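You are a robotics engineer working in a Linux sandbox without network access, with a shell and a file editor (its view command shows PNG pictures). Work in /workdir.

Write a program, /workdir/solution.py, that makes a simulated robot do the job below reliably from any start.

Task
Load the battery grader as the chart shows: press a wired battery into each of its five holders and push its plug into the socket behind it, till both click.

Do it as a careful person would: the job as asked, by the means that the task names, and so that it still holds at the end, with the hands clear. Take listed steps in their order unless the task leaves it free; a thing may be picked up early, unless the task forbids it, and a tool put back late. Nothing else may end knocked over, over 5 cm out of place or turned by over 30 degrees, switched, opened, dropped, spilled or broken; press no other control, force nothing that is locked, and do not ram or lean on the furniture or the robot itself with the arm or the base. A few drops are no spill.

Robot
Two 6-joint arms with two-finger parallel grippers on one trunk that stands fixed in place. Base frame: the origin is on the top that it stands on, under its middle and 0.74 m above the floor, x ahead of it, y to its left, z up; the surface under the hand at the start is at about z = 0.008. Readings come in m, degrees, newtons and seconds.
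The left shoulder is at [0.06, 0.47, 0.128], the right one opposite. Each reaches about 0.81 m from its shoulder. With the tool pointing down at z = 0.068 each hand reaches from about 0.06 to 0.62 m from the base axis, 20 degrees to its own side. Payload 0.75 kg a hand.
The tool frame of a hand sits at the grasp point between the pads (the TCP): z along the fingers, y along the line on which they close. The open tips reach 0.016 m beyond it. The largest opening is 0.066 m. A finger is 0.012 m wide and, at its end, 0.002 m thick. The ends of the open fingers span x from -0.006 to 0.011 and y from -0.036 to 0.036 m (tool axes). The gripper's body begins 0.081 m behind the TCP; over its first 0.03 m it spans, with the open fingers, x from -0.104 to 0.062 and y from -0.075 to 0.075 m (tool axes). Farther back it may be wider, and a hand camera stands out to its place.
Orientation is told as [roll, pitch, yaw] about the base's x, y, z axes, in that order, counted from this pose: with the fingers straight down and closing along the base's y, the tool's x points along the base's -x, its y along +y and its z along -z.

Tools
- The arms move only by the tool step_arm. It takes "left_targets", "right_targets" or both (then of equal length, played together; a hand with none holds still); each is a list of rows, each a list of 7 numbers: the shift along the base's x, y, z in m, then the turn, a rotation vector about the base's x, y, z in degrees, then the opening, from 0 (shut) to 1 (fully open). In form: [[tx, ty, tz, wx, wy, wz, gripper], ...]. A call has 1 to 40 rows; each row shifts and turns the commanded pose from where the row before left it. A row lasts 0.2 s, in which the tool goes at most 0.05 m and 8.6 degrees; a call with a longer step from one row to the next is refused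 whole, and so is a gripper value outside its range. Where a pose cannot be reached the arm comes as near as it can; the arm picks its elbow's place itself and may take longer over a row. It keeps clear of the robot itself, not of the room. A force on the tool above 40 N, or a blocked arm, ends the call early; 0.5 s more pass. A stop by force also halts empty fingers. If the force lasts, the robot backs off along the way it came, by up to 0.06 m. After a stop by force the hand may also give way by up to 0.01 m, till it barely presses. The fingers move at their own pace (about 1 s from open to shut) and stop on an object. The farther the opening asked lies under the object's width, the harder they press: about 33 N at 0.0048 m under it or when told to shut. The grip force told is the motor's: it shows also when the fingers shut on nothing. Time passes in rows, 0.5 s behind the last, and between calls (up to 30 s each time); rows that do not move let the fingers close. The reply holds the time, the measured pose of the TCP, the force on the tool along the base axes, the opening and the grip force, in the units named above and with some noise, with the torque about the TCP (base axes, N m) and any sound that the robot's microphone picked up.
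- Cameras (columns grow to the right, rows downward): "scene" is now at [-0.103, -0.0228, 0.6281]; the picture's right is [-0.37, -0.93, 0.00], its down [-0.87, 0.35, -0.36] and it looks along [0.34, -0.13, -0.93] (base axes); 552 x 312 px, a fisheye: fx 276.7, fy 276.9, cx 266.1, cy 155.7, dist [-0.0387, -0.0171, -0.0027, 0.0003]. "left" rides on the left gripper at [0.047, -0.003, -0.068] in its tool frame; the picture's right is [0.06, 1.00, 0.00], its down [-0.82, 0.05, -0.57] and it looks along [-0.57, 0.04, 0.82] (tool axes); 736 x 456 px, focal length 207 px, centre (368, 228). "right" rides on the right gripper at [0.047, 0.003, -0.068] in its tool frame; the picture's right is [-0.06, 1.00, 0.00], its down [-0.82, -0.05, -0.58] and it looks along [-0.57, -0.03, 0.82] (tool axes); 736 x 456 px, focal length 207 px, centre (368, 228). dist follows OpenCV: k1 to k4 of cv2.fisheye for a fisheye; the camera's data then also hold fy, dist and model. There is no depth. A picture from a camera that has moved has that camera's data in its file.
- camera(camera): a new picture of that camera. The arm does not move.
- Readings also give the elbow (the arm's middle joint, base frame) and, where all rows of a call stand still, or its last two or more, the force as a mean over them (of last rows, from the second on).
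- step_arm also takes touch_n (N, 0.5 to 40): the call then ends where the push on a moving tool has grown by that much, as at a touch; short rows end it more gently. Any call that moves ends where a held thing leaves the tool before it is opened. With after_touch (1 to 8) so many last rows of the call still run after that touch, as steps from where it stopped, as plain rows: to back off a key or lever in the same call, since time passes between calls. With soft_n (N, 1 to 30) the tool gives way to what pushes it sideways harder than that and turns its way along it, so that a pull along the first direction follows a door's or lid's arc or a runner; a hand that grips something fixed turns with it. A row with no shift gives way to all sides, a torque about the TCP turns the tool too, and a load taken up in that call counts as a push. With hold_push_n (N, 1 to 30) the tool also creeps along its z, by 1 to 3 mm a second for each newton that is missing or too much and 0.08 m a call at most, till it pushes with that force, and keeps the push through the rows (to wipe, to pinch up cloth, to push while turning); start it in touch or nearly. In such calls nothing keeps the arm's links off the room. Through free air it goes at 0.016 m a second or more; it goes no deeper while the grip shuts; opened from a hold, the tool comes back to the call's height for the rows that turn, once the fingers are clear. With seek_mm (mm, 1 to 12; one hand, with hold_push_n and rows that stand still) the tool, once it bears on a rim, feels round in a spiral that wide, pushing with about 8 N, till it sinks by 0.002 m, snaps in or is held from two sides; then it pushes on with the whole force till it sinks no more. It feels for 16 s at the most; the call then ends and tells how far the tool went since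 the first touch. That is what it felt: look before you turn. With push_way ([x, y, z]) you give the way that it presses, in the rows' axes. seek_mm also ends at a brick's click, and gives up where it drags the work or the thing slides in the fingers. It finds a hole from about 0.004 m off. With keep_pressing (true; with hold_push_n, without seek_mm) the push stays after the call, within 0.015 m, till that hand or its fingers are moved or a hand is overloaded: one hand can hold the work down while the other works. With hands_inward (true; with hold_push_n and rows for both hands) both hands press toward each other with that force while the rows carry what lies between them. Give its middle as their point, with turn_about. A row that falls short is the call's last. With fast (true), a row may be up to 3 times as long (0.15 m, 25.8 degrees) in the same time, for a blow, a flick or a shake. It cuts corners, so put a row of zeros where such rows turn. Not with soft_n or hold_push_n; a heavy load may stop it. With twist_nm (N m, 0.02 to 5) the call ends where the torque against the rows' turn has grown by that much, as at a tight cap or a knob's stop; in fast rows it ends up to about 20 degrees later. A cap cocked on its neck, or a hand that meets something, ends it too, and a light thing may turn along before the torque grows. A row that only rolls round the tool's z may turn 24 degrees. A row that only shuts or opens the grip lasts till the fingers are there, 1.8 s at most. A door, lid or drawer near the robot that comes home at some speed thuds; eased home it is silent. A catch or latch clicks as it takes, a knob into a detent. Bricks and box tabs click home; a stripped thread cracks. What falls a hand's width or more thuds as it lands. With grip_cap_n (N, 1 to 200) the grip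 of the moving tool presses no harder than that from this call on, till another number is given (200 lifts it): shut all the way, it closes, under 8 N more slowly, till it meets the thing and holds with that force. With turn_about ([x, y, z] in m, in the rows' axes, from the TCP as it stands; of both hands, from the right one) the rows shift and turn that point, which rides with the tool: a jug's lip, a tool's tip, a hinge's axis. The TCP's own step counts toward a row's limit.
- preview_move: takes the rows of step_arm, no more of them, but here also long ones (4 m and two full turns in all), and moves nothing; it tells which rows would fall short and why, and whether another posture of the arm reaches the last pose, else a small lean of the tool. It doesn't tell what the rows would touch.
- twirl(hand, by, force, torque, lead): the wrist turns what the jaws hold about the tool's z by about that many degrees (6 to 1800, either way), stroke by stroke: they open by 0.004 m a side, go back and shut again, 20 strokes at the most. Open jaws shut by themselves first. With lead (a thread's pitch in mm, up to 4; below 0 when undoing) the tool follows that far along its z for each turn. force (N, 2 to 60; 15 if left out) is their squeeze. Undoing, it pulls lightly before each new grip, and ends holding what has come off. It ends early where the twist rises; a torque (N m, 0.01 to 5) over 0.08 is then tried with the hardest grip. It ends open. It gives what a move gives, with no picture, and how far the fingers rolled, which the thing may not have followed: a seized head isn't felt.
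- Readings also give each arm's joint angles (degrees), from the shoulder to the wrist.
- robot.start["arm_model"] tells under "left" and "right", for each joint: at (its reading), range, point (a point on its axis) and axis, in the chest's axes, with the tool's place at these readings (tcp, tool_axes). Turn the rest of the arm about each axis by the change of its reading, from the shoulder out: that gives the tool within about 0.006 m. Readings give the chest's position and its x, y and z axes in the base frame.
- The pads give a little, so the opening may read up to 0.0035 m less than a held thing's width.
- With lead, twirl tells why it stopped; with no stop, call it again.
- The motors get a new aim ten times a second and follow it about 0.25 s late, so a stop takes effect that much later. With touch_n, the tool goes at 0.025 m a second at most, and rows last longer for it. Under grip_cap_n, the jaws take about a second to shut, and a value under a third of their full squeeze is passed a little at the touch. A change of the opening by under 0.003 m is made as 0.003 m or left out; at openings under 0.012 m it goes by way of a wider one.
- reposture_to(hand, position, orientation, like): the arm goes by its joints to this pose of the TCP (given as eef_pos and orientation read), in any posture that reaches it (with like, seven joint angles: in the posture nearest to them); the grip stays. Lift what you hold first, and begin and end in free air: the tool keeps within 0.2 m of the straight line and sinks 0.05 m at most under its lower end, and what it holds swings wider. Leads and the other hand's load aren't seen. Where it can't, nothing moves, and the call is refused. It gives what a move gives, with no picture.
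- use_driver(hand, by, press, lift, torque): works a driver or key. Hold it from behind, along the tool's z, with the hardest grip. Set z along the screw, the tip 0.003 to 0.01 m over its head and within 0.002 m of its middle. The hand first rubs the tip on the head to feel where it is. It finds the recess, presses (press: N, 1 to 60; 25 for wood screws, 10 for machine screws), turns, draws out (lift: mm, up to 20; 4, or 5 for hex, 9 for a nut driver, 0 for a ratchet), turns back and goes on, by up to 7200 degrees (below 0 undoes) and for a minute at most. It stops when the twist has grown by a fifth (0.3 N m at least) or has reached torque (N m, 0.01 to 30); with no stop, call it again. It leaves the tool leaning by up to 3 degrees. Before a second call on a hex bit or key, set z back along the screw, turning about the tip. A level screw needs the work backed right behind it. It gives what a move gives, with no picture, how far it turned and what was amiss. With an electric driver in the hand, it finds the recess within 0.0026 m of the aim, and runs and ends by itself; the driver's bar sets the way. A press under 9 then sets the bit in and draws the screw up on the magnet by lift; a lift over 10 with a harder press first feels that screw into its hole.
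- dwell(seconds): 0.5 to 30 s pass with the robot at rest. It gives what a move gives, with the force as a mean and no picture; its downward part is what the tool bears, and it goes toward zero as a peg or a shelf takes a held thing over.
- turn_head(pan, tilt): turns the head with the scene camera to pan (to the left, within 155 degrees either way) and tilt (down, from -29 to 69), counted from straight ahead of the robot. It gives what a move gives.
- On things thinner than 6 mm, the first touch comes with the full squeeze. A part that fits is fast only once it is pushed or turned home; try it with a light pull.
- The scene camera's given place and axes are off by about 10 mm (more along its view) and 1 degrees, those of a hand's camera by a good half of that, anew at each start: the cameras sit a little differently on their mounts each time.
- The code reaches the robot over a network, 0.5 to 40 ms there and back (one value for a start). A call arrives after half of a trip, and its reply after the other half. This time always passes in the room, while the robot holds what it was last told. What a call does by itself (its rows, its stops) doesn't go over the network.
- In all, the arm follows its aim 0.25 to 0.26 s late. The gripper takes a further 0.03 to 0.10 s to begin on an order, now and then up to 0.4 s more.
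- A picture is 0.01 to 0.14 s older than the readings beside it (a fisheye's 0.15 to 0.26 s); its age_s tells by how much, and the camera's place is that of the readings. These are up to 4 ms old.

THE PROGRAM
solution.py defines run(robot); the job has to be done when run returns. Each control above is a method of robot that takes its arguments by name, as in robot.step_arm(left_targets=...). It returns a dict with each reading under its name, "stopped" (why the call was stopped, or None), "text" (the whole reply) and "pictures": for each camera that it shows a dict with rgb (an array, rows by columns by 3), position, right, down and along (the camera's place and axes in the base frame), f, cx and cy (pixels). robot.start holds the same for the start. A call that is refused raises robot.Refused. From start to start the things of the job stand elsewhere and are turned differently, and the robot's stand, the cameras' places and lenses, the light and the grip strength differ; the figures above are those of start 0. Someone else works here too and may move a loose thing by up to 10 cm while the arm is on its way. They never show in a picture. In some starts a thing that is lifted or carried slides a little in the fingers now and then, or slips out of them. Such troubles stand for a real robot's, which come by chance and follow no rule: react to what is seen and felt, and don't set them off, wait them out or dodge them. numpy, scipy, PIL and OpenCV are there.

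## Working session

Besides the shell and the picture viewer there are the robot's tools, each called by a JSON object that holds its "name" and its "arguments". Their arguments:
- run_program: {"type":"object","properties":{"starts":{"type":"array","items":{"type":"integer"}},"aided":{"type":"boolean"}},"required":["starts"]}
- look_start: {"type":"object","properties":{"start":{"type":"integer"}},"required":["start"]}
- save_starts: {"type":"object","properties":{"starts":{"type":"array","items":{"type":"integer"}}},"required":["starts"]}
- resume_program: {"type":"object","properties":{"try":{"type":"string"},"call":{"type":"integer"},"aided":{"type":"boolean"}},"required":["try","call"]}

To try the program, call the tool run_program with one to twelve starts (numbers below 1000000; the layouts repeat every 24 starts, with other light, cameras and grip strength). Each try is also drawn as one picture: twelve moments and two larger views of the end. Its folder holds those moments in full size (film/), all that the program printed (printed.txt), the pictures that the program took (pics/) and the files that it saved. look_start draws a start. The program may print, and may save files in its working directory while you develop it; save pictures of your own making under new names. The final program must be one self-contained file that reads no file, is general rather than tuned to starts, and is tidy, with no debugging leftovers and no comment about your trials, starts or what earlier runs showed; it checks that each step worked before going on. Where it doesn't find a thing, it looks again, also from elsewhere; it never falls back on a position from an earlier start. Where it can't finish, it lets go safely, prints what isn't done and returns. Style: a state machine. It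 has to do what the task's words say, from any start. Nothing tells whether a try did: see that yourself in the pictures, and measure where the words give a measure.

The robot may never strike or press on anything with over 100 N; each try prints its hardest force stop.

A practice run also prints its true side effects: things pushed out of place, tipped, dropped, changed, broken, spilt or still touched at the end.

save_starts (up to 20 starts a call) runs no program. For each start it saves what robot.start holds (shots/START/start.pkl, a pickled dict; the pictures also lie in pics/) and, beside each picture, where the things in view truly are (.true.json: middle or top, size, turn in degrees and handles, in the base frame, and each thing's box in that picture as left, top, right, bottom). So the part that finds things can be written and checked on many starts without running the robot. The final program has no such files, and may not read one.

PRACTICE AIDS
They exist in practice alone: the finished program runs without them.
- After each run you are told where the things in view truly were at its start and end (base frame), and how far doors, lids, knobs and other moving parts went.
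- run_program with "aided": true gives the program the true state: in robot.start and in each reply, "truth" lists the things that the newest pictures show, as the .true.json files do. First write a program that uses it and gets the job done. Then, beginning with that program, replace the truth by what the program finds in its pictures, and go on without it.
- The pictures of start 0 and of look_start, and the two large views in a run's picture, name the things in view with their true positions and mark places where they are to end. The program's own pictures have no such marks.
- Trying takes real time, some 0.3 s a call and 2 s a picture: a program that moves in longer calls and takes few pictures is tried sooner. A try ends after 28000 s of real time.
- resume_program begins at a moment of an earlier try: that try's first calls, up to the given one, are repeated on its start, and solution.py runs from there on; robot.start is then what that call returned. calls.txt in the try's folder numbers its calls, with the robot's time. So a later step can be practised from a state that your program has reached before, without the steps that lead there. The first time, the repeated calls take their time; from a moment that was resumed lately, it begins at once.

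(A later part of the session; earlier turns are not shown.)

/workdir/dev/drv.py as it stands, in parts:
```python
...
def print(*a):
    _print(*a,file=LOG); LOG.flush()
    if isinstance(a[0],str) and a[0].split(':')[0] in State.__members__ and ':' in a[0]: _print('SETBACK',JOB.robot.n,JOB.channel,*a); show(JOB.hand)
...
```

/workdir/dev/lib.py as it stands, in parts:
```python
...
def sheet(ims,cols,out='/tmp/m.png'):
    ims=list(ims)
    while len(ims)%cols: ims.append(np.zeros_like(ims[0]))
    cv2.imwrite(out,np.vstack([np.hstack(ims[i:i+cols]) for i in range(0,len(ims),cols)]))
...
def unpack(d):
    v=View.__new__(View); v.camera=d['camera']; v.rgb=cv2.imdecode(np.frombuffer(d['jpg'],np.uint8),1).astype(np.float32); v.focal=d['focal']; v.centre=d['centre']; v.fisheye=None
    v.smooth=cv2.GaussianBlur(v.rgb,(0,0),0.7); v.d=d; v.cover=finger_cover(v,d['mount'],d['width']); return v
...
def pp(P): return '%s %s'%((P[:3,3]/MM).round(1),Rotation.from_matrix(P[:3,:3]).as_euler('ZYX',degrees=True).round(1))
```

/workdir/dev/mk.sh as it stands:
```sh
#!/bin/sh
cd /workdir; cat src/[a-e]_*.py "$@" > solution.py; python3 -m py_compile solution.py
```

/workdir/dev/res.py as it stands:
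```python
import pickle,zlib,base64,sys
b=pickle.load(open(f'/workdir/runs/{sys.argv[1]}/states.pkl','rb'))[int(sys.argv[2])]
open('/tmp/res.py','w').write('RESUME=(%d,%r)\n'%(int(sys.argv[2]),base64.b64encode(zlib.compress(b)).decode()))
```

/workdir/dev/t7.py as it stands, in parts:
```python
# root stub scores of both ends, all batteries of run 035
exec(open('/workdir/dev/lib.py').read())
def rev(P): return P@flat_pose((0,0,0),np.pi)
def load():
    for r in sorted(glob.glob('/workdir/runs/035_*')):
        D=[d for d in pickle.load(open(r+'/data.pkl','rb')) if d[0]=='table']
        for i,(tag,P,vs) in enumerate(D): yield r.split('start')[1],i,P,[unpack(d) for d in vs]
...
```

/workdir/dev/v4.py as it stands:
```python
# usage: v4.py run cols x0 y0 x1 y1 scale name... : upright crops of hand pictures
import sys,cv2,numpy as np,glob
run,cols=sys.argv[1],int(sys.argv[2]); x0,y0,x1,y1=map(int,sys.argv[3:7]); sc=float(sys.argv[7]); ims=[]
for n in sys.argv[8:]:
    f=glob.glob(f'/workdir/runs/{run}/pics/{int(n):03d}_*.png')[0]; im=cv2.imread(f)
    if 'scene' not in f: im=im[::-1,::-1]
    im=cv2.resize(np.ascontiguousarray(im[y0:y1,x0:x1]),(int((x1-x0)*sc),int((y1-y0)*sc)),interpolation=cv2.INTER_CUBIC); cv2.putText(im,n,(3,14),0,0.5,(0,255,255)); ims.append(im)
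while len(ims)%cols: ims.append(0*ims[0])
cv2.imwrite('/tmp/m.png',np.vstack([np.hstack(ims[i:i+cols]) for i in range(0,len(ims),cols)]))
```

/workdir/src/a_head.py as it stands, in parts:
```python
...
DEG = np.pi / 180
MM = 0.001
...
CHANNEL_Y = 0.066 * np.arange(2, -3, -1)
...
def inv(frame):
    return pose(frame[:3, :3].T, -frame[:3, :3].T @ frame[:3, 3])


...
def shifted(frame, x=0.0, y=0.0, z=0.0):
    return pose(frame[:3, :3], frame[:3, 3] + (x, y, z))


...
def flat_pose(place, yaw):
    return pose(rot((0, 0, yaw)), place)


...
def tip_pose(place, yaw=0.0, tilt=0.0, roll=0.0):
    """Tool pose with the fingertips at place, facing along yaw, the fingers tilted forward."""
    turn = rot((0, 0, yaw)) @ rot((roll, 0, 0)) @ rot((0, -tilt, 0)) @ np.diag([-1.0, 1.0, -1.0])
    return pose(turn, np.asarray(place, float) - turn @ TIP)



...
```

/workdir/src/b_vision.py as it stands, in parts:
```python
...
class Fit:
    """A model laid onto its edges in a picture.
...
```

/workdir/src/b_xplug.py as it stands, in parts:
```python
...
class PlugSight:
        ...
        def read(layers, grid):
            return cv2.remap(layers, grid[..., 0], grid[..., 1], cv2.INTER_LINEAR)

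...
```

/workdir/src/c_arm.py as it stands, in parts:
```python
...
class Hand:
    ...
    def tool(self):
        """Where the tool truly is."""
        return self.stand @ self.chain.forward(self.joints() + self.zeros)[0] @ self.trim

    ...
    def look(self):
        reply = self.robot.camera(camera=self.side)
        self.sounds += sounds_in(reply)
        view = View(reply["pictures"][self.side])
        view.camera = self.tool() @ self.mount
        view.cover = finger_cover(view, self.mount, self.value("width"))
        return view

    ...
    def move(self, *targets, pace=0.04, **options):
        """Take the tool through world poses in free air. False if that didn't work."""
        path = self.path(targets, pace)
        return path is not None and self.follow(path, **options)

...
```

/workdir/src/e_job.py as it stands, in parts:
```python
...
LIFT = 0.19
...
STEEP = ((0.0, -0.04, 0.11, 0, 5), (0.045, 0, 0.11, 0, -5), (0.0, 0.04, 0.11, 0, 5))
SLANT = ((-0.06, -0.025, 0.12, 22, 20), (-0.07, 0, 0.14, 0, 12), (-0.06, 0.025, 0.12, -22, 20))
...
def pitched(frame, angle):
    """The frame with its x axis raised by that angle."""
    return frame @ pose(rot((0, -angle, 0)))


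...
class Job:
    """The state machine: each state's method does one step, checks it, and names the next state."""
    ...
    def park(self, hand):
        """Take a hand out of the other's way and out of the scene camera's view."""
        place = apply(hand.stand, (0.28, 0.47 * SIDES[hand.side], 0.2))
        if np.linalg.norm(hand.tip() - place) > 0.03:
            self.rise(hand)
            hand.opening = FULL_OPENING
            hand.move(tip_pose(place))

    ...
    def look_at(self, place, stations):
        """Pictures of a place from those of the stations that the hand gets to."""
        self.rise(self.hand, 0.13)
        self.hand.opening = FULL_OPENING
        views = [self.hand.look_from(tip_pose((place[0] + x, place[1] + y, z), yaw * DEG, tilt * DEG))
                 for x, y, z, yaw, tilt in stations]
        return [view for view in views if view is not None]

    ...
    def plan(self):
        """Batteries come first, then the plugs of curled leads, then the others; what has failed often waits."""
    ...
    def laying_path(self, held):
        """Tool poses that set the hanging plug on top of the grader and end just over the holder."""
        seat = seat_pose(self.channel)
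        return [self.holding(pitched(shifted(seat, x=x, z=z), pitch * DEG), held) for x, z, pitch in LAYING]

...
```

View /tmp/m.png

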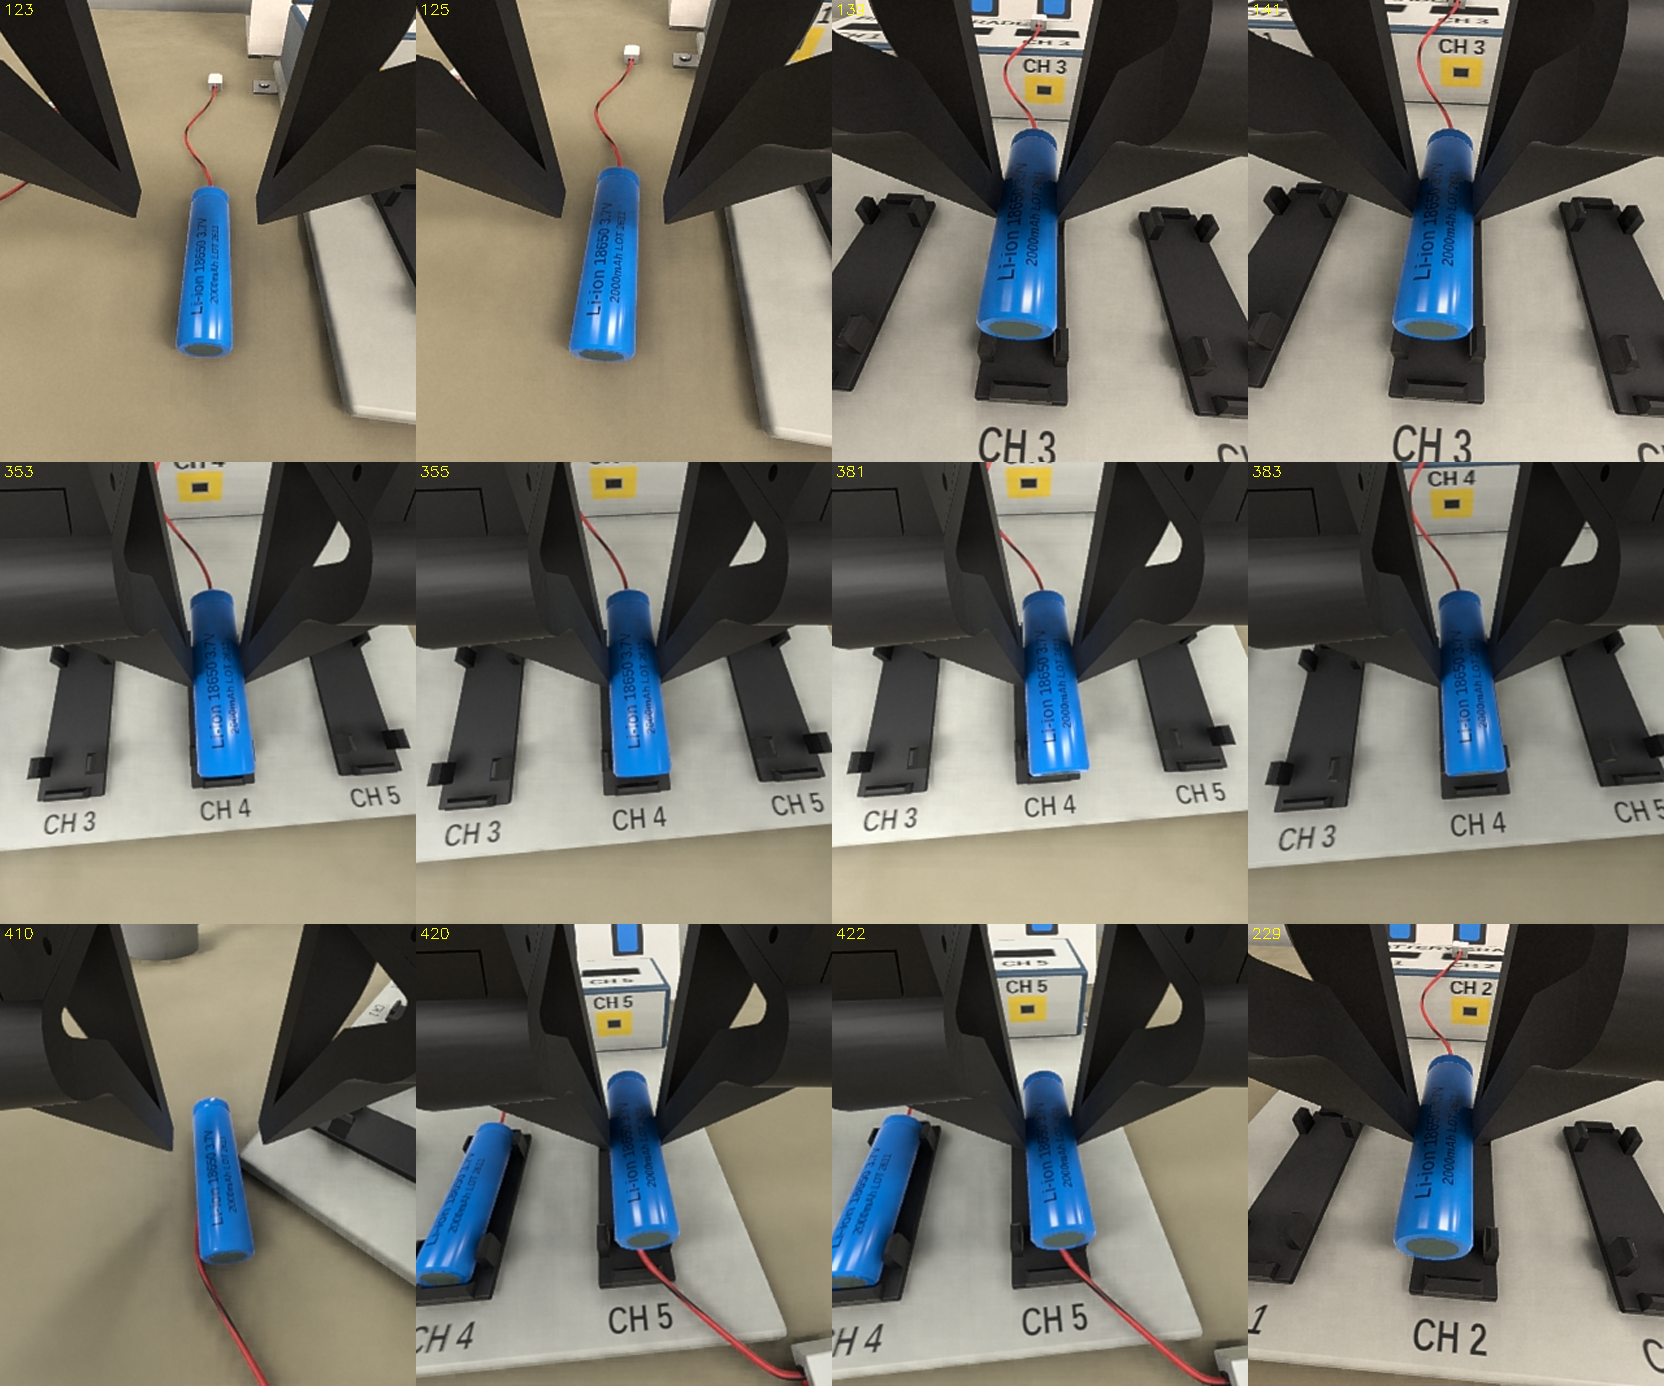

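```bash
cd /workdir && for r in 034_start0 034_start8 036_start1 036_start2 036_start7; do echo $r; grep -A5 "^PRESS_CELL [0-9]" runs/$r/log.txt | grep -v "^--\|heard\|^PLAN\|^SURVEY" | awk '/^PRESS/{printf "%s %s ",$3,$4; n=0; next} /held cell/{if(n++==0) printf "%s",$0; next} /0:/{print "  ", $(NF-5),$(NF-4),$(NF-3),$(NF-2),$(NF-1),$NF}'; done
cat > /tmp/h.py <<'EOF'
exec(open('/workdir/dev/lib.py').read())
D=[d for d in pickle.load(open('/workdir/runs/036_start12/data.pkl','rb')) if d[0]=='table']
ims=[]
for k in (2,3,4):
  v=unpack(D[1][2][k])
  f=Fit(v,grader_outline,v.camera,np.eye(4),np.r_[[1*DEG]*3,[3*MM]*3],(6,3,2),v.camera[:3,3]); print(f.count,pp(v.camera))
  for z in (0.011,0.014):
    rgb,pl=v.plan((0,-0.132),(0.045,0.02),z,0.125*MM)
    im=np.ascontiguousarray(np.clip(rgb*3,0,255).astype(np.uint8)[::-1,::-1,::-1])
    for x in (-37.5,-35,-32.5,32.5,35,37.5): r=int((45-x)*8); cv2.line(im,(0,r),(60,r),(0,255,255)); cv2.putText(im,str(x),(62,r+4),0,0.4,(0,0,255))
    ims.append(im)
sheet(ims,6)
EOF
python3 /tmp/h.py
```

```text
034_start0
left 2    7:(0.8 -0.2 6.5|10) 11:(0.2 0.1 1.8|12)
right 3    7:(0.3 0.0 4.1|7) 11:(-0.3 0.1 0.8|16)
right 4    11:(-1.0 0.2 2.7|10) 15:(-1.5 0.3 0.9|19)
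left 1    7:(-0.2 -0.1 5.9|7) 11:(-1.1 -0.2 1.7|9)
left 0    7:(0.2 -0.2 5.4|8) 11:(-0.6 -0.1 1.2|11)
034_start8
right 3    11:(-1.0 0.0 2.4|11) 15:(-1.4 0.2 1.1|22)
right 4    11:(-0.7 -0.3 3.7|10) 15:(-1.6 -0.1 0.9|15)
left 2    3:(-0.8 0.1 4.1|6) 7:(-1.2 0.1 1.4|11)
left 1    7:(0.4 -0.0 6.4|8) 11:(-0.2 -0.1 1.6|8)
left 0    7:(0.3 -0.1 6.8|9) 11:(-0.3 0.3 2.2|8)
036_start1
left 2     held cell [-3.9 -0.1  1.4] [ 0.1 -4.2 -0. ] [47, 54, 48]   11:(-1.2 0.3 5.1|11) 15:(-1.6 0.5 1.2|18)
left 1     held cell [-3.2 -0.1 -0.2] [ 0.3 -1.1 -0. ] [53, 53, 47]   7:(-0.4 0.2 5.4|8) 11:(-1.1 0.2 1.3|15)
right 3     held cell [-1.7 -0.  -0.6] [-0.   0.4 -0. ] [50, 52, 35]   11:(-2.1 0.2 2.9|12) 15:(-2.7 0.3 0.9|22)
left 0     held cell [-3.4 -0.1  1.4] [ 0.5 -4.2 -0. ] [47, 55, 47]   7:(0.3 0.3 4.0|7) 11:(-0.2 0.4 1.2|14)
right 4     held cell [-3.   0.   0.7] [ 0.2 -3.3 -0. ] [39, 43, 39]   7:(-0.5 0.4 4.1|7) 11:(-1.0 0.1 1.4|16)
036_start2
left 2     held cell [-2.5  0.1  1.3] [-0.3 -2.5  0. ] [43, 48, 42]   11:(-1.3 0.3 4.5|9) 15:(-1.7 0.5 0.8|14)
left 1     held cell [-2.8  0.1  0.8] [ 0.1 -2.7 -0. ] [47, 54, 44]   7:(-0.1 0.2 3.7|6) 11:(-0.5 0.3 1.2|16)
right 3     held cell [-2.1  0.   0.8] [-0.1 -2.   0. ] [45, 51, 45]   11:(-1.5 0.1 2.2|9) 15:(-1.8 0.1 0.8|22)
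left 0     held cell [0.5 0.1 0.2] [0.2 1.  0. ] [49, 48, 49]   7:(0.5 -0.2 5.1|8) 11:(-0.2 0.1 0.8|12)
right 4     held cell [-2.3  0.   1.2] [-0.1 -1.   0. ] [40, 49, 42]   11:(-1.8 0.1 2.6|9) 15:(-1.9 0.2 1.2|17)
036_start7
left 2     held cell [-2.6 -0.3  1.1] [ 0.4 -3.1 -0. ] [47, 53, 47]   7:(0.4 0.1 4.1|8) 11:(0.4 0.1 1.0|13)
left 1     held cell [-3.1 -0.2  1.2] [ 0.3 -2.9 -0. ] [45, 52, 49]   7:(-0.8 0.3 6.7|9) 11:(-1.5 0.3 1.9|10)
right 3     held cell [-2.  -0.   0.8] [-0.1 -3.5  0. ] [52, 53, 46]   7:(-1.0 0.3 4.5|8) 11:(-1.1 0.2 1.0|14)
left 0     held cell [-3.  -0.3  1.3] [ 0.7 -4.1 -0. ] [47, 55, 49]   7:(-0.7 -0.0 4.9|8) 11:(-1.2 -0.0 1.6|12)
right 4     held cell [-3.1 -0.   1.1] [ 0.5 -3.3 -0. ] [46, 53, 44]   11:(-1.7 -0.1 4.3|6) 15:(-2.0 -0.3 1.3|12)
119 [-104.9 -227.4  200.2] [ 86.   -0.4 139.3]
134 [ -43.2 -187.4  205.7] [ 85.9   0.4 149.4]
173 [-105.2 -146.   198.9] [ 86.2  -0.1 139.3]
```

View /tmp/m.png

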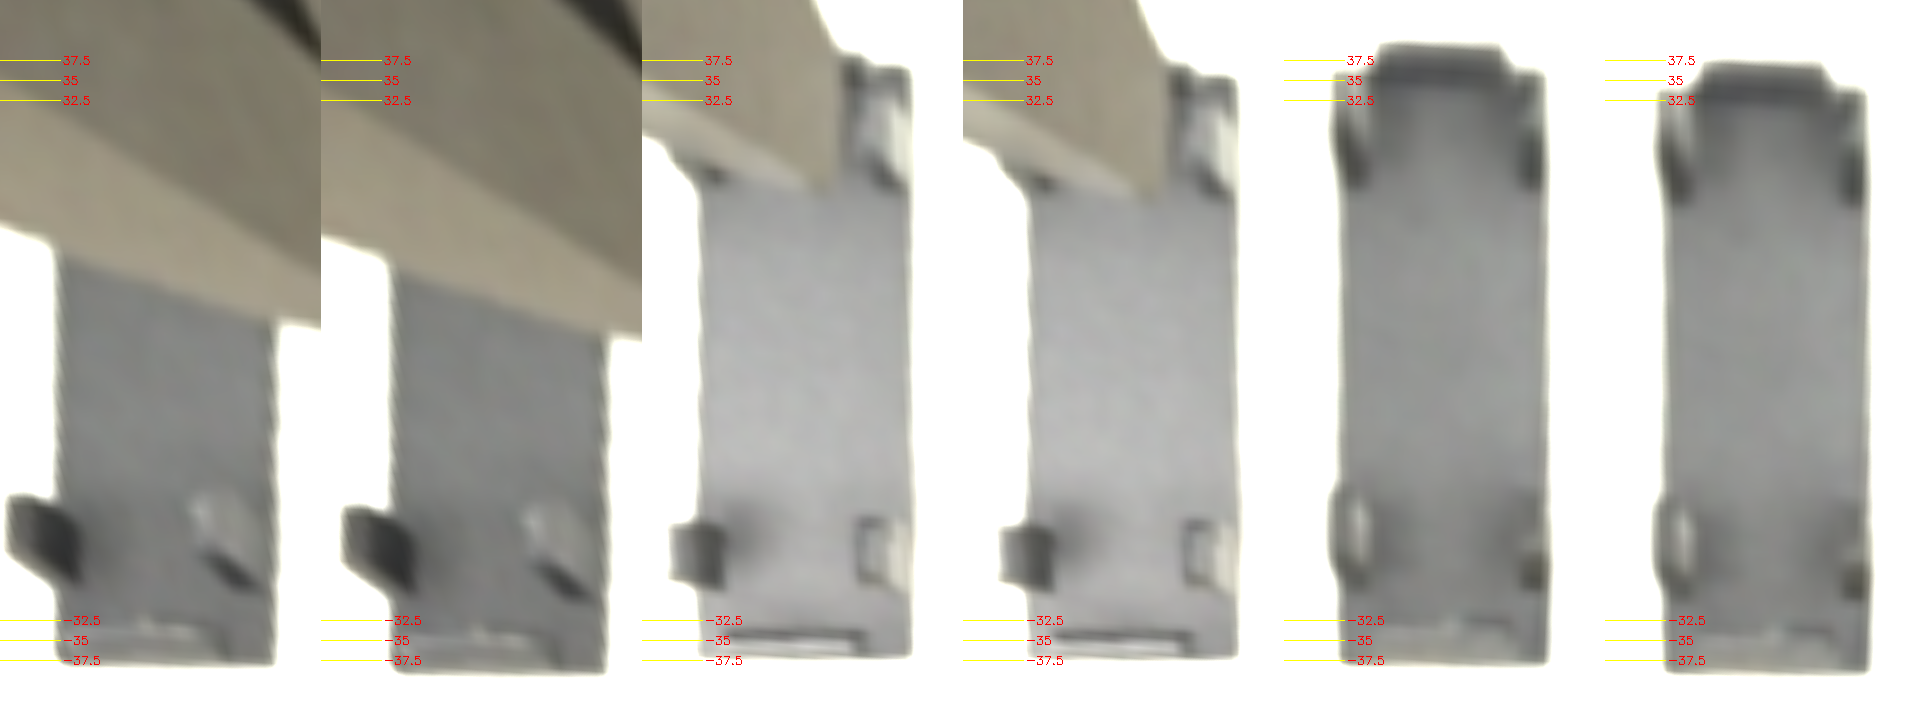

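```bash
cd /workdir && python3 dev/v4.py 036_start12 4 318 190 418 300 4 659 724 785 841 1027 1030 1037 1053; cp /tmp/m.png /tmp/m1.png; python3 dev/v4.py 036_start12 3 150 60 590 456 1.3 593 596 605 625 632 635 955 958 1015
```

```text
(no output)
```

View /tmp/m1.png

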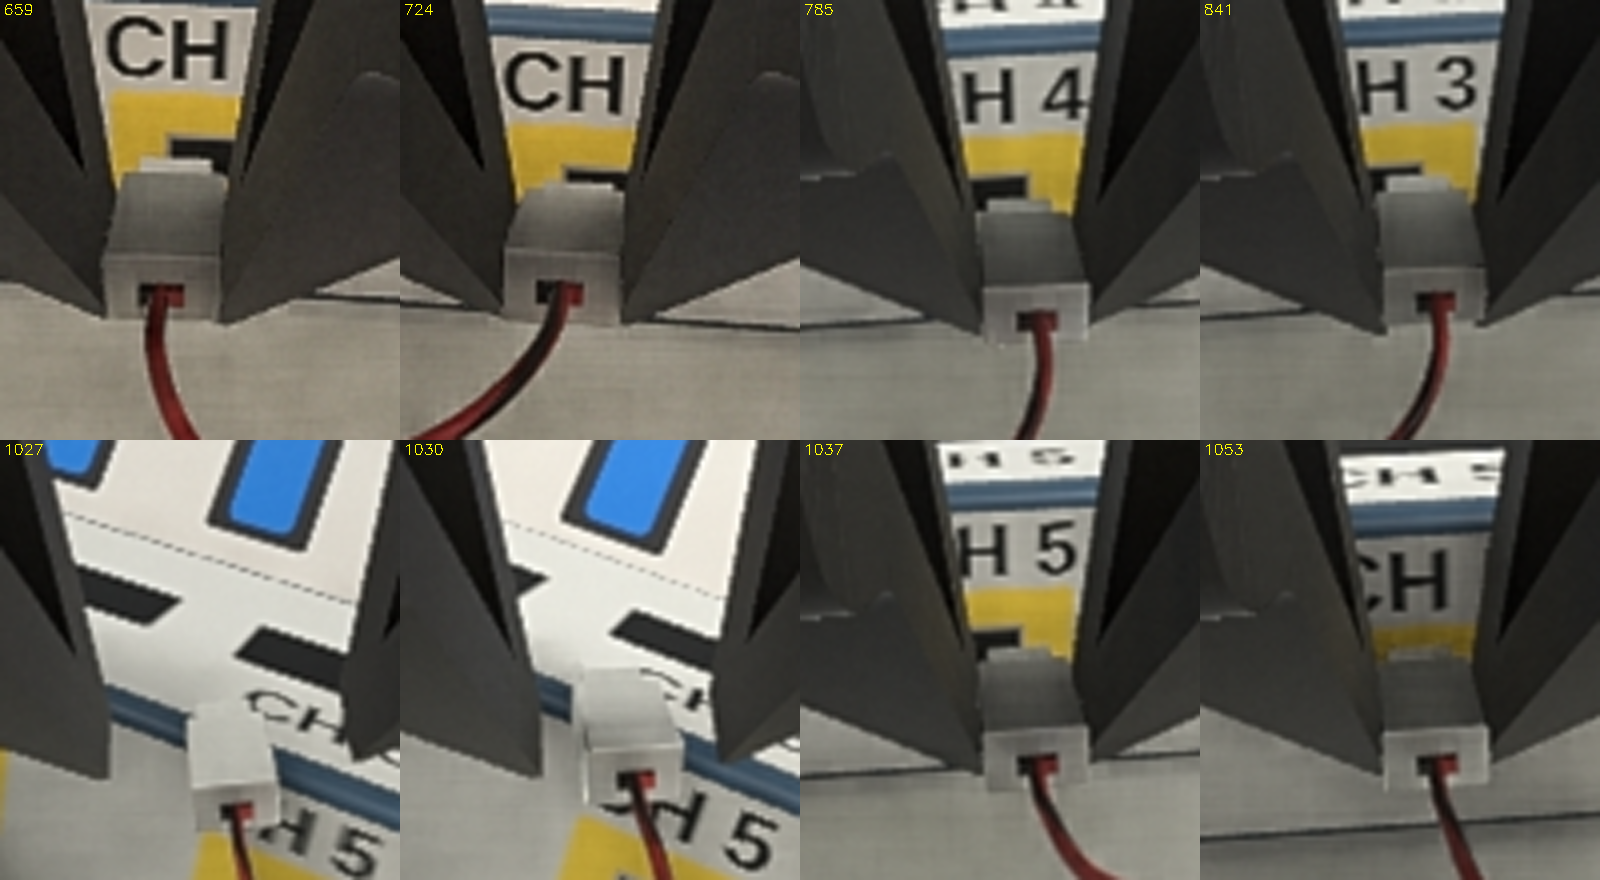

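View /tmp/m.png

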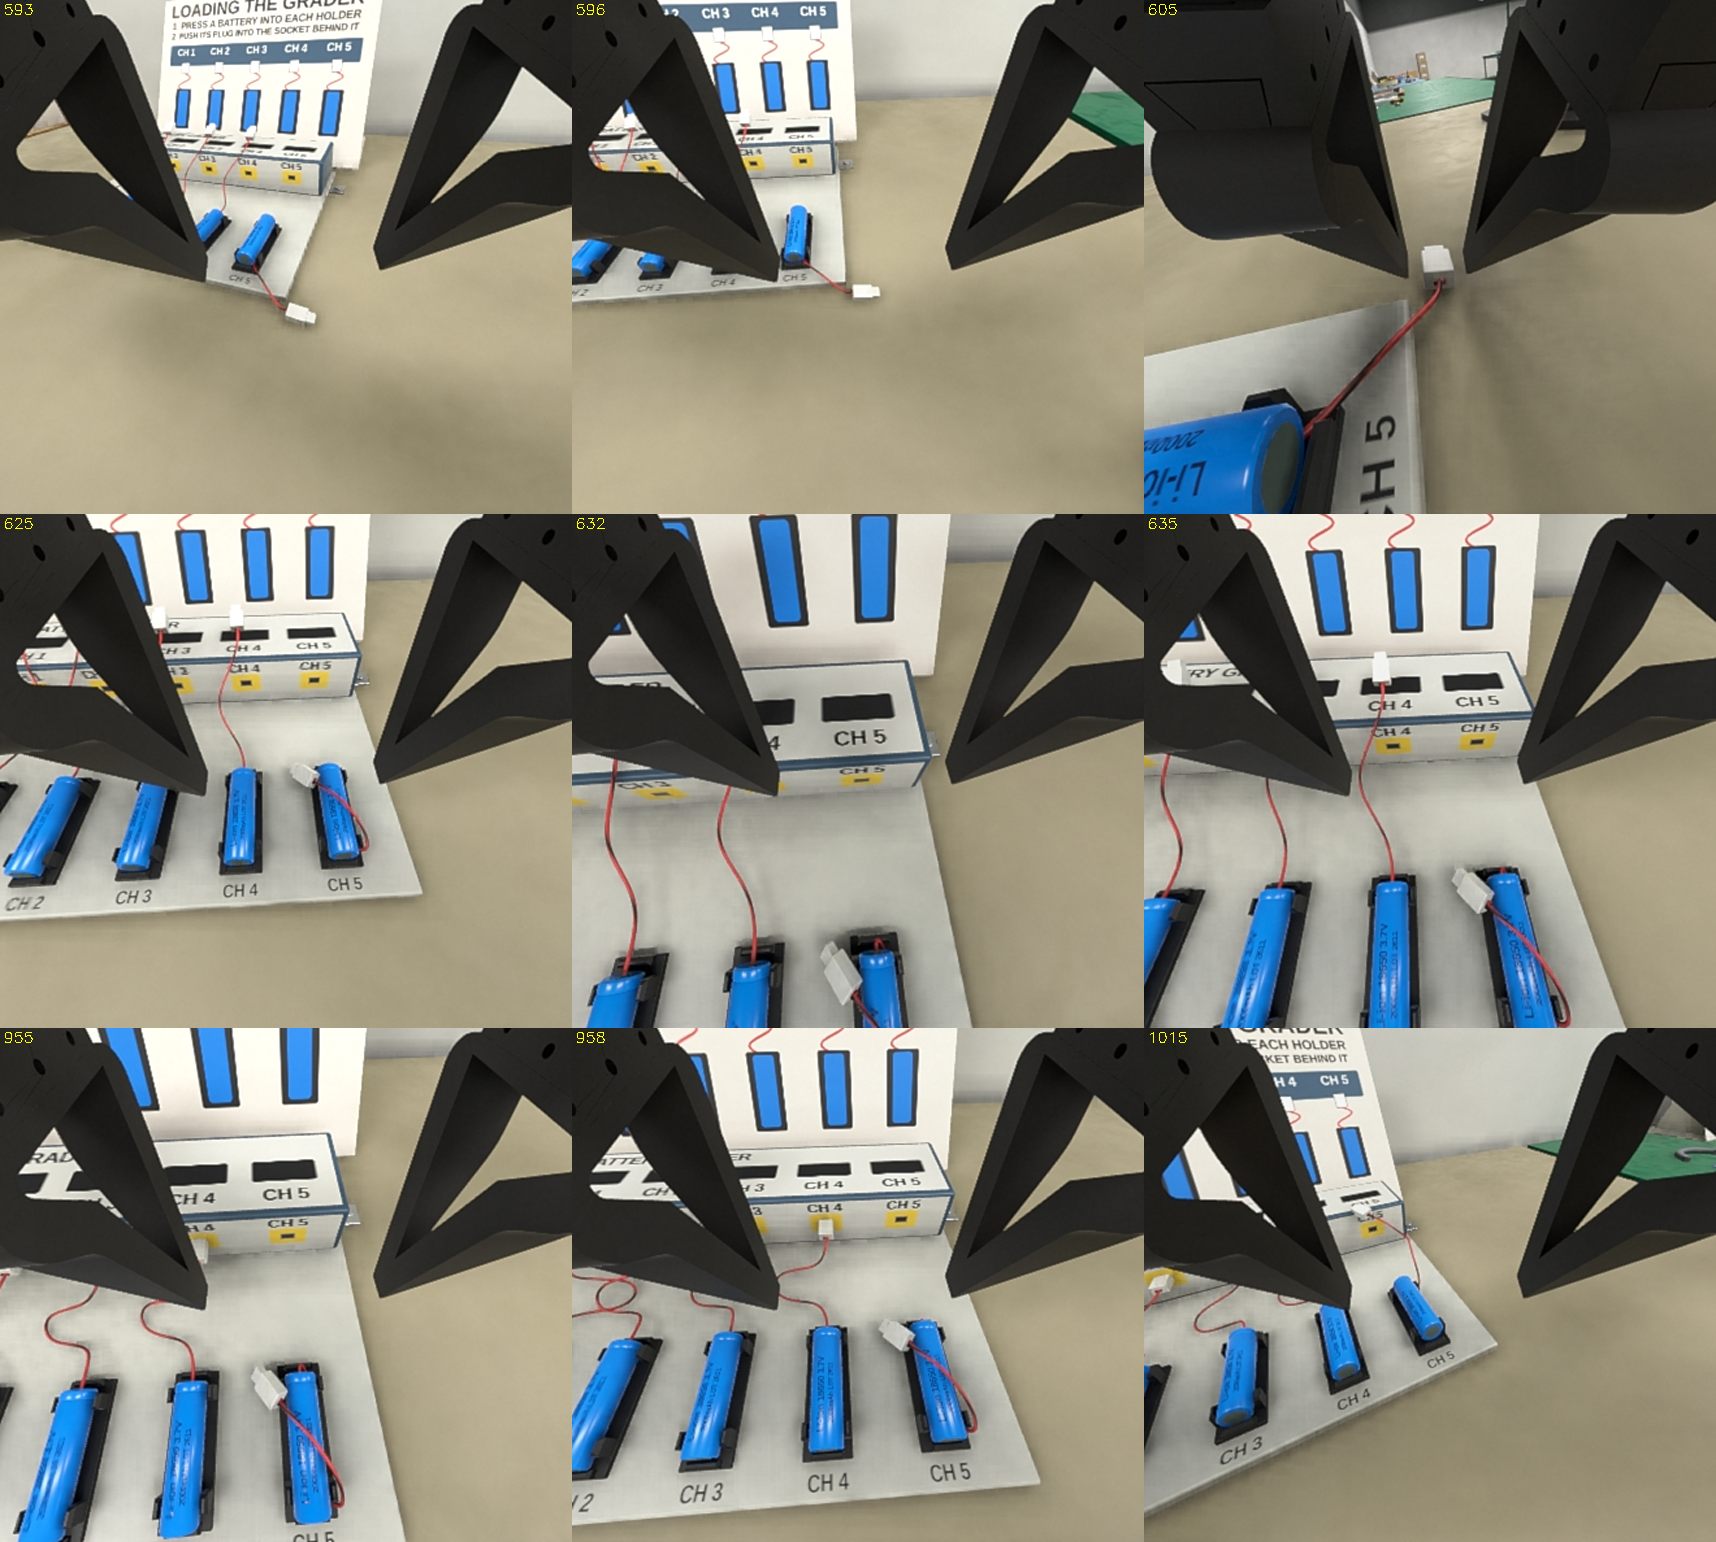

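```bash
cd /workdir && python3 dev/res.py 036_start12 368 && cat > /tmp/exp.py <<'EOF'
def carry_cell(self):
    hand=self.hand; L=self.hands['left']
    def side(y=0.02,x=0.0):
        L.move(tip_pose((x,y,0.16),-90*DEG,30*DEG)); L.look()
    hand.move(shifted(hand.tool(), z=LIFT),pace=0.012); hand.look()
    at=lambda x,y,z,yaw=0,p=0: pitched(flat_pose((x,y,z),yaw*DEG),p*DEG)@inv(self.held)
    print(hand.move(at(0.0,-0.23,0.19),pace=0.02)); side(); hand.look()
    print(hand.move(at(0.0,-0.23,0.19,0,35),pace=0.02)); L.look()
    self.park(L)
    for q in [(0.16,-0.29,0.19,-90),(0.16,-0.29,0.12,-90),(0.16,-0.22,0.10,-90),(0.16,-0.18,0.085,-90),(0.16,-0.14,0.078,-90),(0.16,-0.09,0.078,-90),(0.16,-0.03,0.078,-90),(0.16,-0.05,0.19,-90)]:
        print(q,hand.move(at(*q),pace=0.015)); hand.look()
    print(hand.move(at(0.0,-0.23,0.19),pace=0.02)); side(); hand.look()
    self.park(L)
    hand.move(*self.laying_path(self.held),pace=0.015); hand.look()
    return None
Job.carry_cell=carry_cell
EOF
dev/mk.sh dev/x_dev.py dev/drv.py /tmp/res.py /tmp/exp.py
```

```text
(no output)
```

{"name": "resume_program", "arguments": {"try": "036_start12", "call": 368}}

```text
start 12: the program ran to its end; ended at 418 s after 40 calls; force stops 1, the hardest at 44 N; side effects: bg cell4 is still touched; picture: runs/037_start12/film.png
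truly, at the start (base frame, m): red battery lead middle [0.242, 0.383, 0.003]; wired battery middle [0.15, 0.343, 0.009], turned -70.0 degrees; white lead plug middle [0.319, 0.404, 0.004], turned -70.0 degrees; red battery lead middle [0.366, 0.315, 0.003]; wired battery middle [0.267, 0.325, 0.009], turned -90.0 degrees; white lead plug middle [0.446, 0.324, 0.004], turned -90.0 degrees; red battery lead middle [0.417, 0.21, 0.003]; wired battery middle [0.318, 0.196, 0.009], turned -86.0 degrees; white lead plug middle [0.497, 0.207, 0.004], turned -86.0 degrees; red battery lead middle [0.286, -0.234, 0.004]; wired battery middle [0.274, -0.222, 0.01], turned 45.0 degrees; white lead plug middle [0.356, -0.257, 0.004], turned -63.0 degrees; red battery lead middle [0.294, -0.392, 0.003]; wired battery middle [0.205, -0.438, 0.009], turned -68.0 degrees; white lead plug middle [0.371, -0.371, 0.004], turned -68.0 degrees; loading chart middle [0.66, -0.034, 0.133], turned -90.0 degrees
truly, at the end (base frame, m): wired battery middle [0.15, 0.343, 0.009], turned -70.0 degrees; red battery lead middle [0.423, 0.09, 0.041]; wired battery middle [0.33, 0.102, 0.021], turned -90.0 degrees; white lead plug middle [0.491, 0.096, 0.083], turned -94.0 degrees; red battery lead middle [0.422, 0.049, 0.04]; wired battery middle [0.329, 0.036, 0.021], turned -90.0 degrees; white lead plug middle [0.489, 0.051, 0.083], turned -82.0 degrees; red battery lead middle [0.395, -0.145, 0.025]; wired battery middle [0.326, -0.163, 0.047], turned -90.0 degrees; white lead plug middle [0.448, -0.171, 0.013], turned 7.0 degrees; red battery lead middle [0.421, -0.082, 0.04]; wired battery middle [0.329, -0.096, 0.021], turned -90.0 degrees; white lead plug middle [0.488, -0.083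, 0.083], turned -85.0 degrees; loading chart middle [0.66, -0.034, 0.133], turned -90.0 degrees
seated [0, 1, 3] plugged set()
```

```bash
cd /workdir && cat runs/037_start12/log.txt | cut -c1-200; N=$(ls runs/037_start12/pics | grep png | sort -n | sed 's/_.*//' | uniq | tail -16 | tr '\n' ' '); echo $N; python3 dev/v4.py 037_start12 4 128 30 608 456 0.95 $N
```

```text
PICK_CELL 368 right 4
CARRY_CELL 378 right 4
True
True
(0.16, -0.29, 0.19, -90) True
(0.16, -0.29, 0.12, -90) True
(0.16, -0.22, 0.1, -90) True
(0.16, -0.18, 0.085, -90) True
(0.16, -0.14, 0.078, -90) True
(0.16, -0.09, 0.078, -90) True
(0.16, -0.03, 0.078, -90) False
(0.16, -0.05, 0.19, -90) False
True
413 420 424 425 427 430 432 434 436 439 441 442 443 446 447 450
```

View /tmp/m.png

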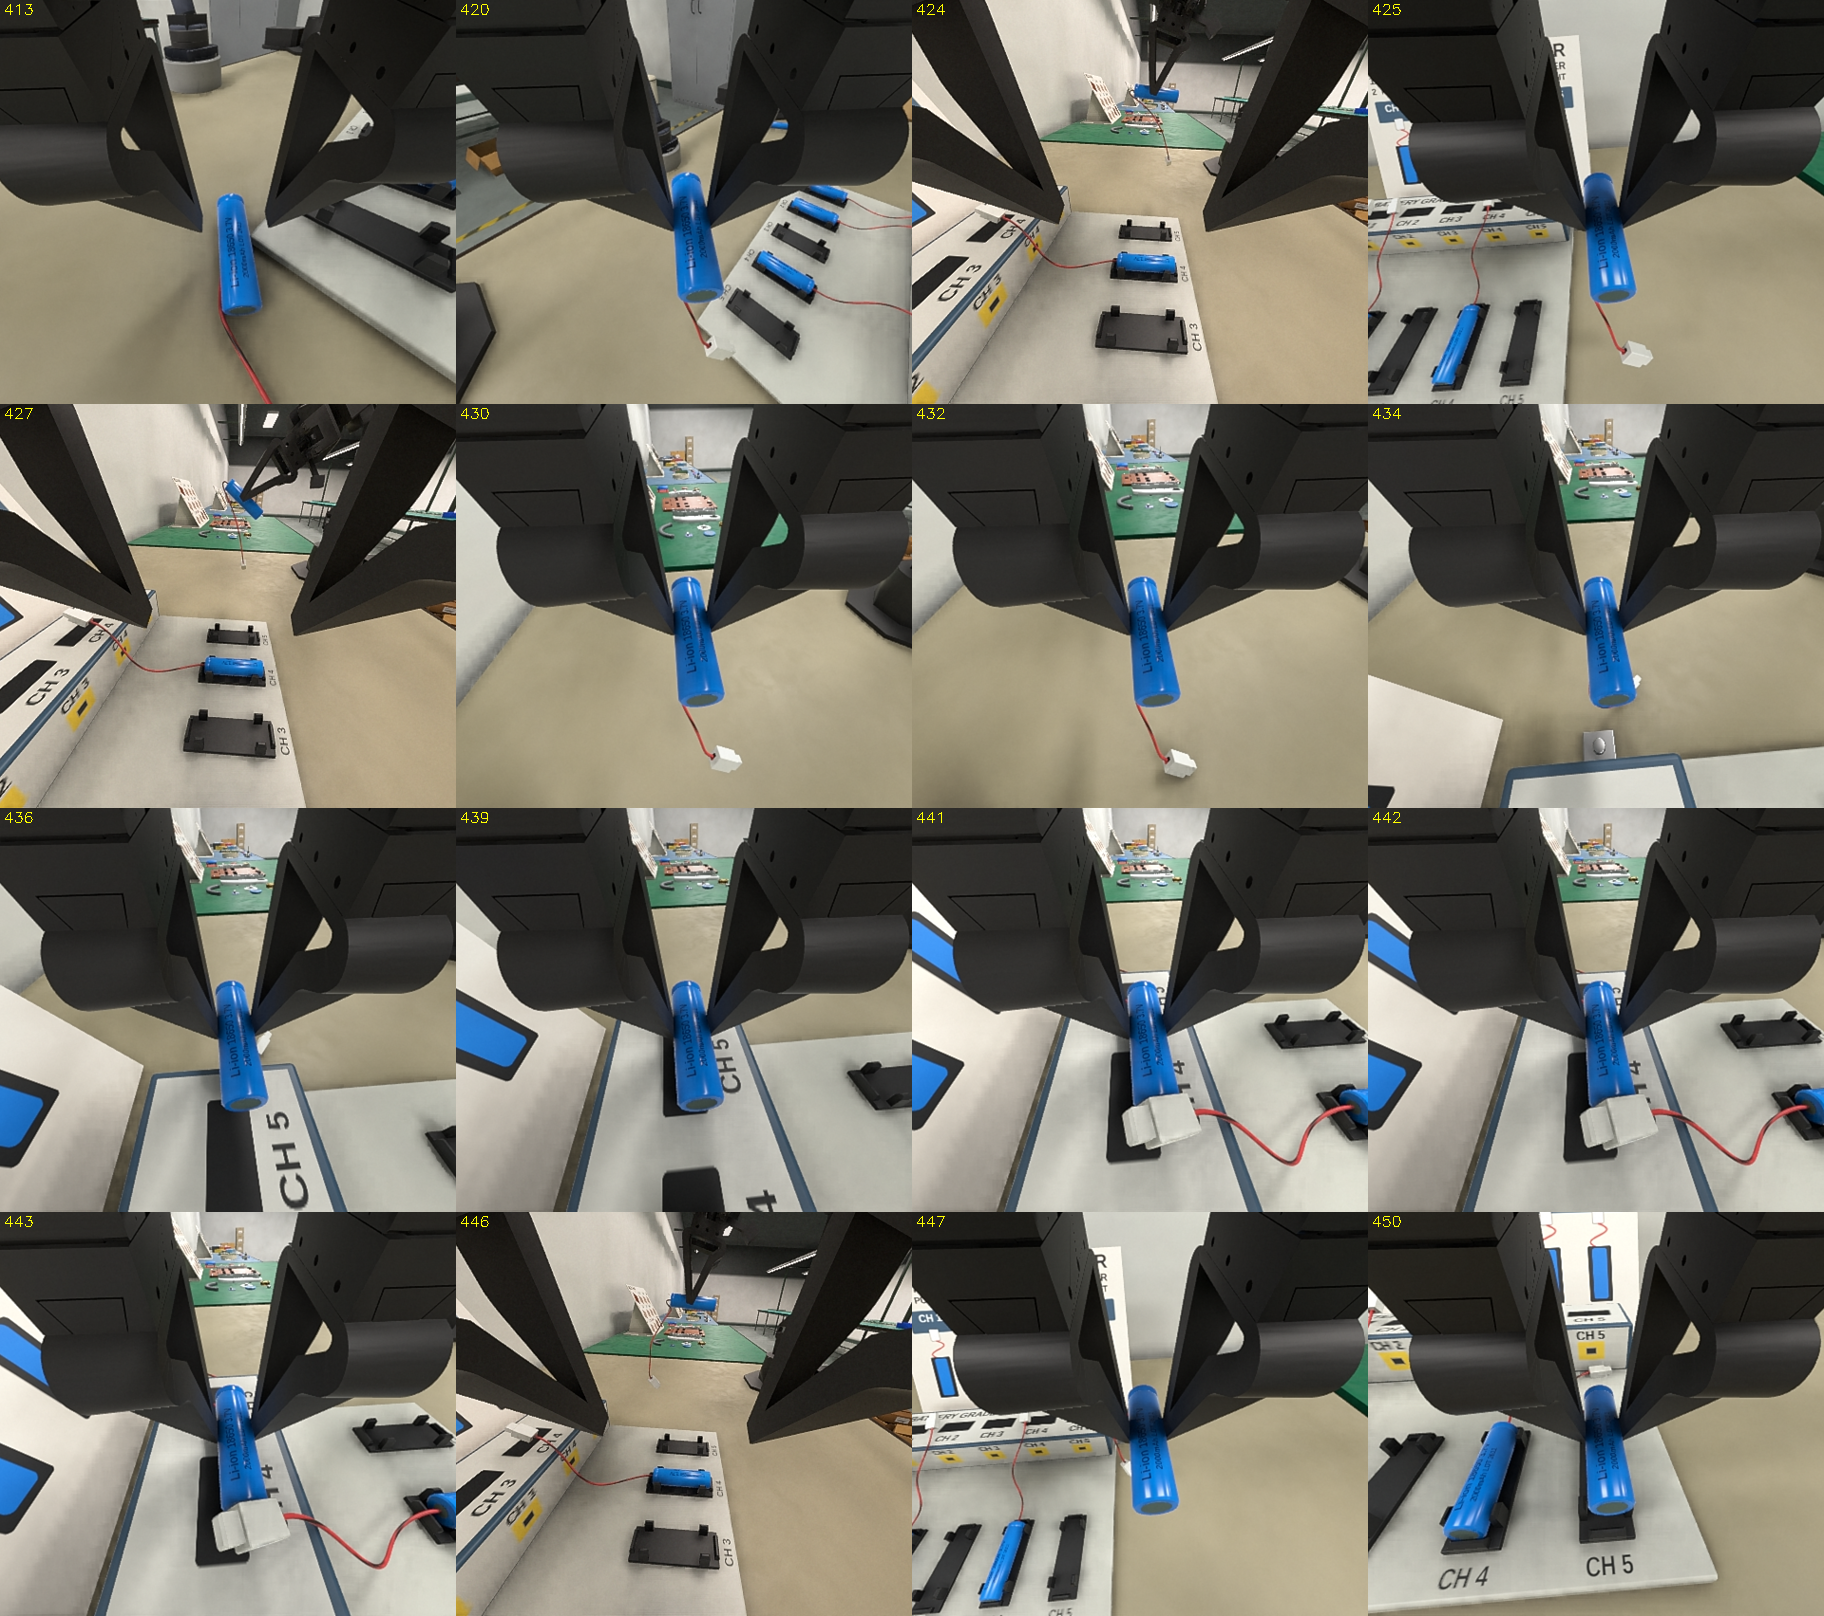

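```bash
cd /workdir && for s in 1 2 7; do grep "^CHOOSE" runs/036_start$s/log.txt | tail -1; done; cat > /tmp/exp.py <<'EOF'
LAYING = ((0.16, 0.215, 15), (0.15, 0.185, 15), (0.11, 0.155, 15), (0.07, 0.125, 15), (0.035, 0.095, 15), (0.003, 0.065, 10), (-0.003, 0.04, 0), (0, 0.025, 0))
LIFT=0.22
def stopper(job,state):
    if state.name=='PLAN':
        job.look_at((0.10,CHANNEL_Y[job.channel]),SLANT[1:2]+STEEP[1:2]); return True
STOP=stopper
EOF
python3 dev/res.py 036_start12 368; dev/mk.sh dev/x_dev.py dev/drv.py /tmp/res.py /tmp/exp.py
```

```text
CHOOSE 260 left 0
CHOOSE 249 left 0
CHOOSE 251 left 0
```

{"name": "resume_program", "arguments": {"try": "036_start12", "call": 368}}

```text
start 12: the program ran to its end; ended at 412 s after 46 calls; force stops 0; side effects: none; picture: runs/038_start12/film.png
truly, at the start (base frame, m): red battery lead middle [0.242, 0.383, 0.003]; wired battery middle [0.15, 0.343, 0.009], turned -70.0 degrees; white lead plug middle [0.319, 0.404, 0.004], turned -70.0 degrees; red battery lead middle [0.366, 0.315, 0.003]; wired battery middle [0.267, 0.325, 0.009], turned -90.0 degrees; white lead plug middle [0.446, 0.324, 0.004], turned -90.0 degrees; red battery lead middle [0.417, 0.21, 0.003]; wired battery middle [0.318, 0.196, 0.009], turned -86.0 degrees; white lead plug middle [0.497, 0.207, 0.004], turned -86.0 degrees; red battery lead middle [0.286, -0.234, 0.004]; wired battery middle [0.274, -0.222, 0.01], turned 45.0 degrees; white lead plug middle [0.356, -0.257, 0.004], turned -63.0 degrees; red battery lead middle [0.294, -0.392, 0.003]; wired battery middle [0.205, -0.438, 0.009], turned -68.0 degrees; white lead plug middle [0.371, -0.371, 0.004], turned -68.0 degrees; loading chart middle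 [0.66, -0.034, 0.133], turned -90.0 degrees
truly, at the end (base frame, m): red battery lead middle [0.242, 0.383, 0.003]; wired battery middle [0.15, 0.343, 0.009], turned -70.0 degrees; white lead plug middle [0.319, 0.404, 0.004], turned -70.0 degrees; red battery lead middle [0.423, 0.09, 0.041]; wired battery middle [0.33, 0.102, 0.021], turned -90.0 degrees; red battery lead middle [0.422, 0.049, 0.04]; wired battery middle [0.329, 0.036, 0.021], turned -90.0 degrees; white lead plug middle [0.489, 0.051, 0.083], turned -82.0 degrees; wired battery middle [0.329, -0.162, 0.023], turned -90.0 degrees; white lead plug middle [0.378, -0.173, 0.023], turned -40.0 degrees; red battery lead middle [0.422, -0.086, 0.041]; wired battery middle [0.329, -0.096, 0.021], turned -90.0 degrees; white lead plug middle [0.49, -0.091, 0.082], turned -88.0 degrees; loading chart middle [0.66, -0.034, 0.133], turned -90.0 degrees
seated [0, 1, 3, 4] plugged set()
```

```bash
cd /workdir && cat runs/038_start12/log.txt | cut -c1-250; N=$(ls runs/038_start12/pics | grep png | sort -n | sed 's/_.*//' | uniq | tail -4 | tr '\n' ' '); echo $N; python3 dev/v4.py 038_start12 2 168 60 568 400 1.6 $N
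```

```text
PICK_CELL 368 right 4
CARRY_CELL 379 right 4
PRESS_CELL 382 right 4
    held cell [-4.1 -0.   0.3] [-0.2 -3.9  0. ] [45, 51, 47]
    held cell [-0.1  0.   0.1] [0.  0.1 0. ] [48, 48, 47]
   [404] ['heard: snap']
    0:(-0.4 -0.1 10.6|-0) 0:(-0.4 0.2 9.9|0) 3:(-0.7 0.4 8.0|4) 7:(-0.7 0.1 5.8|9) 11:(-1.4 0.3 3.3|13) 15:(-1.4 0.2 2.3|21) 20:(-1.3 0.6 1.0|30)
PLAN 407 right 4
425 427 454 457
```

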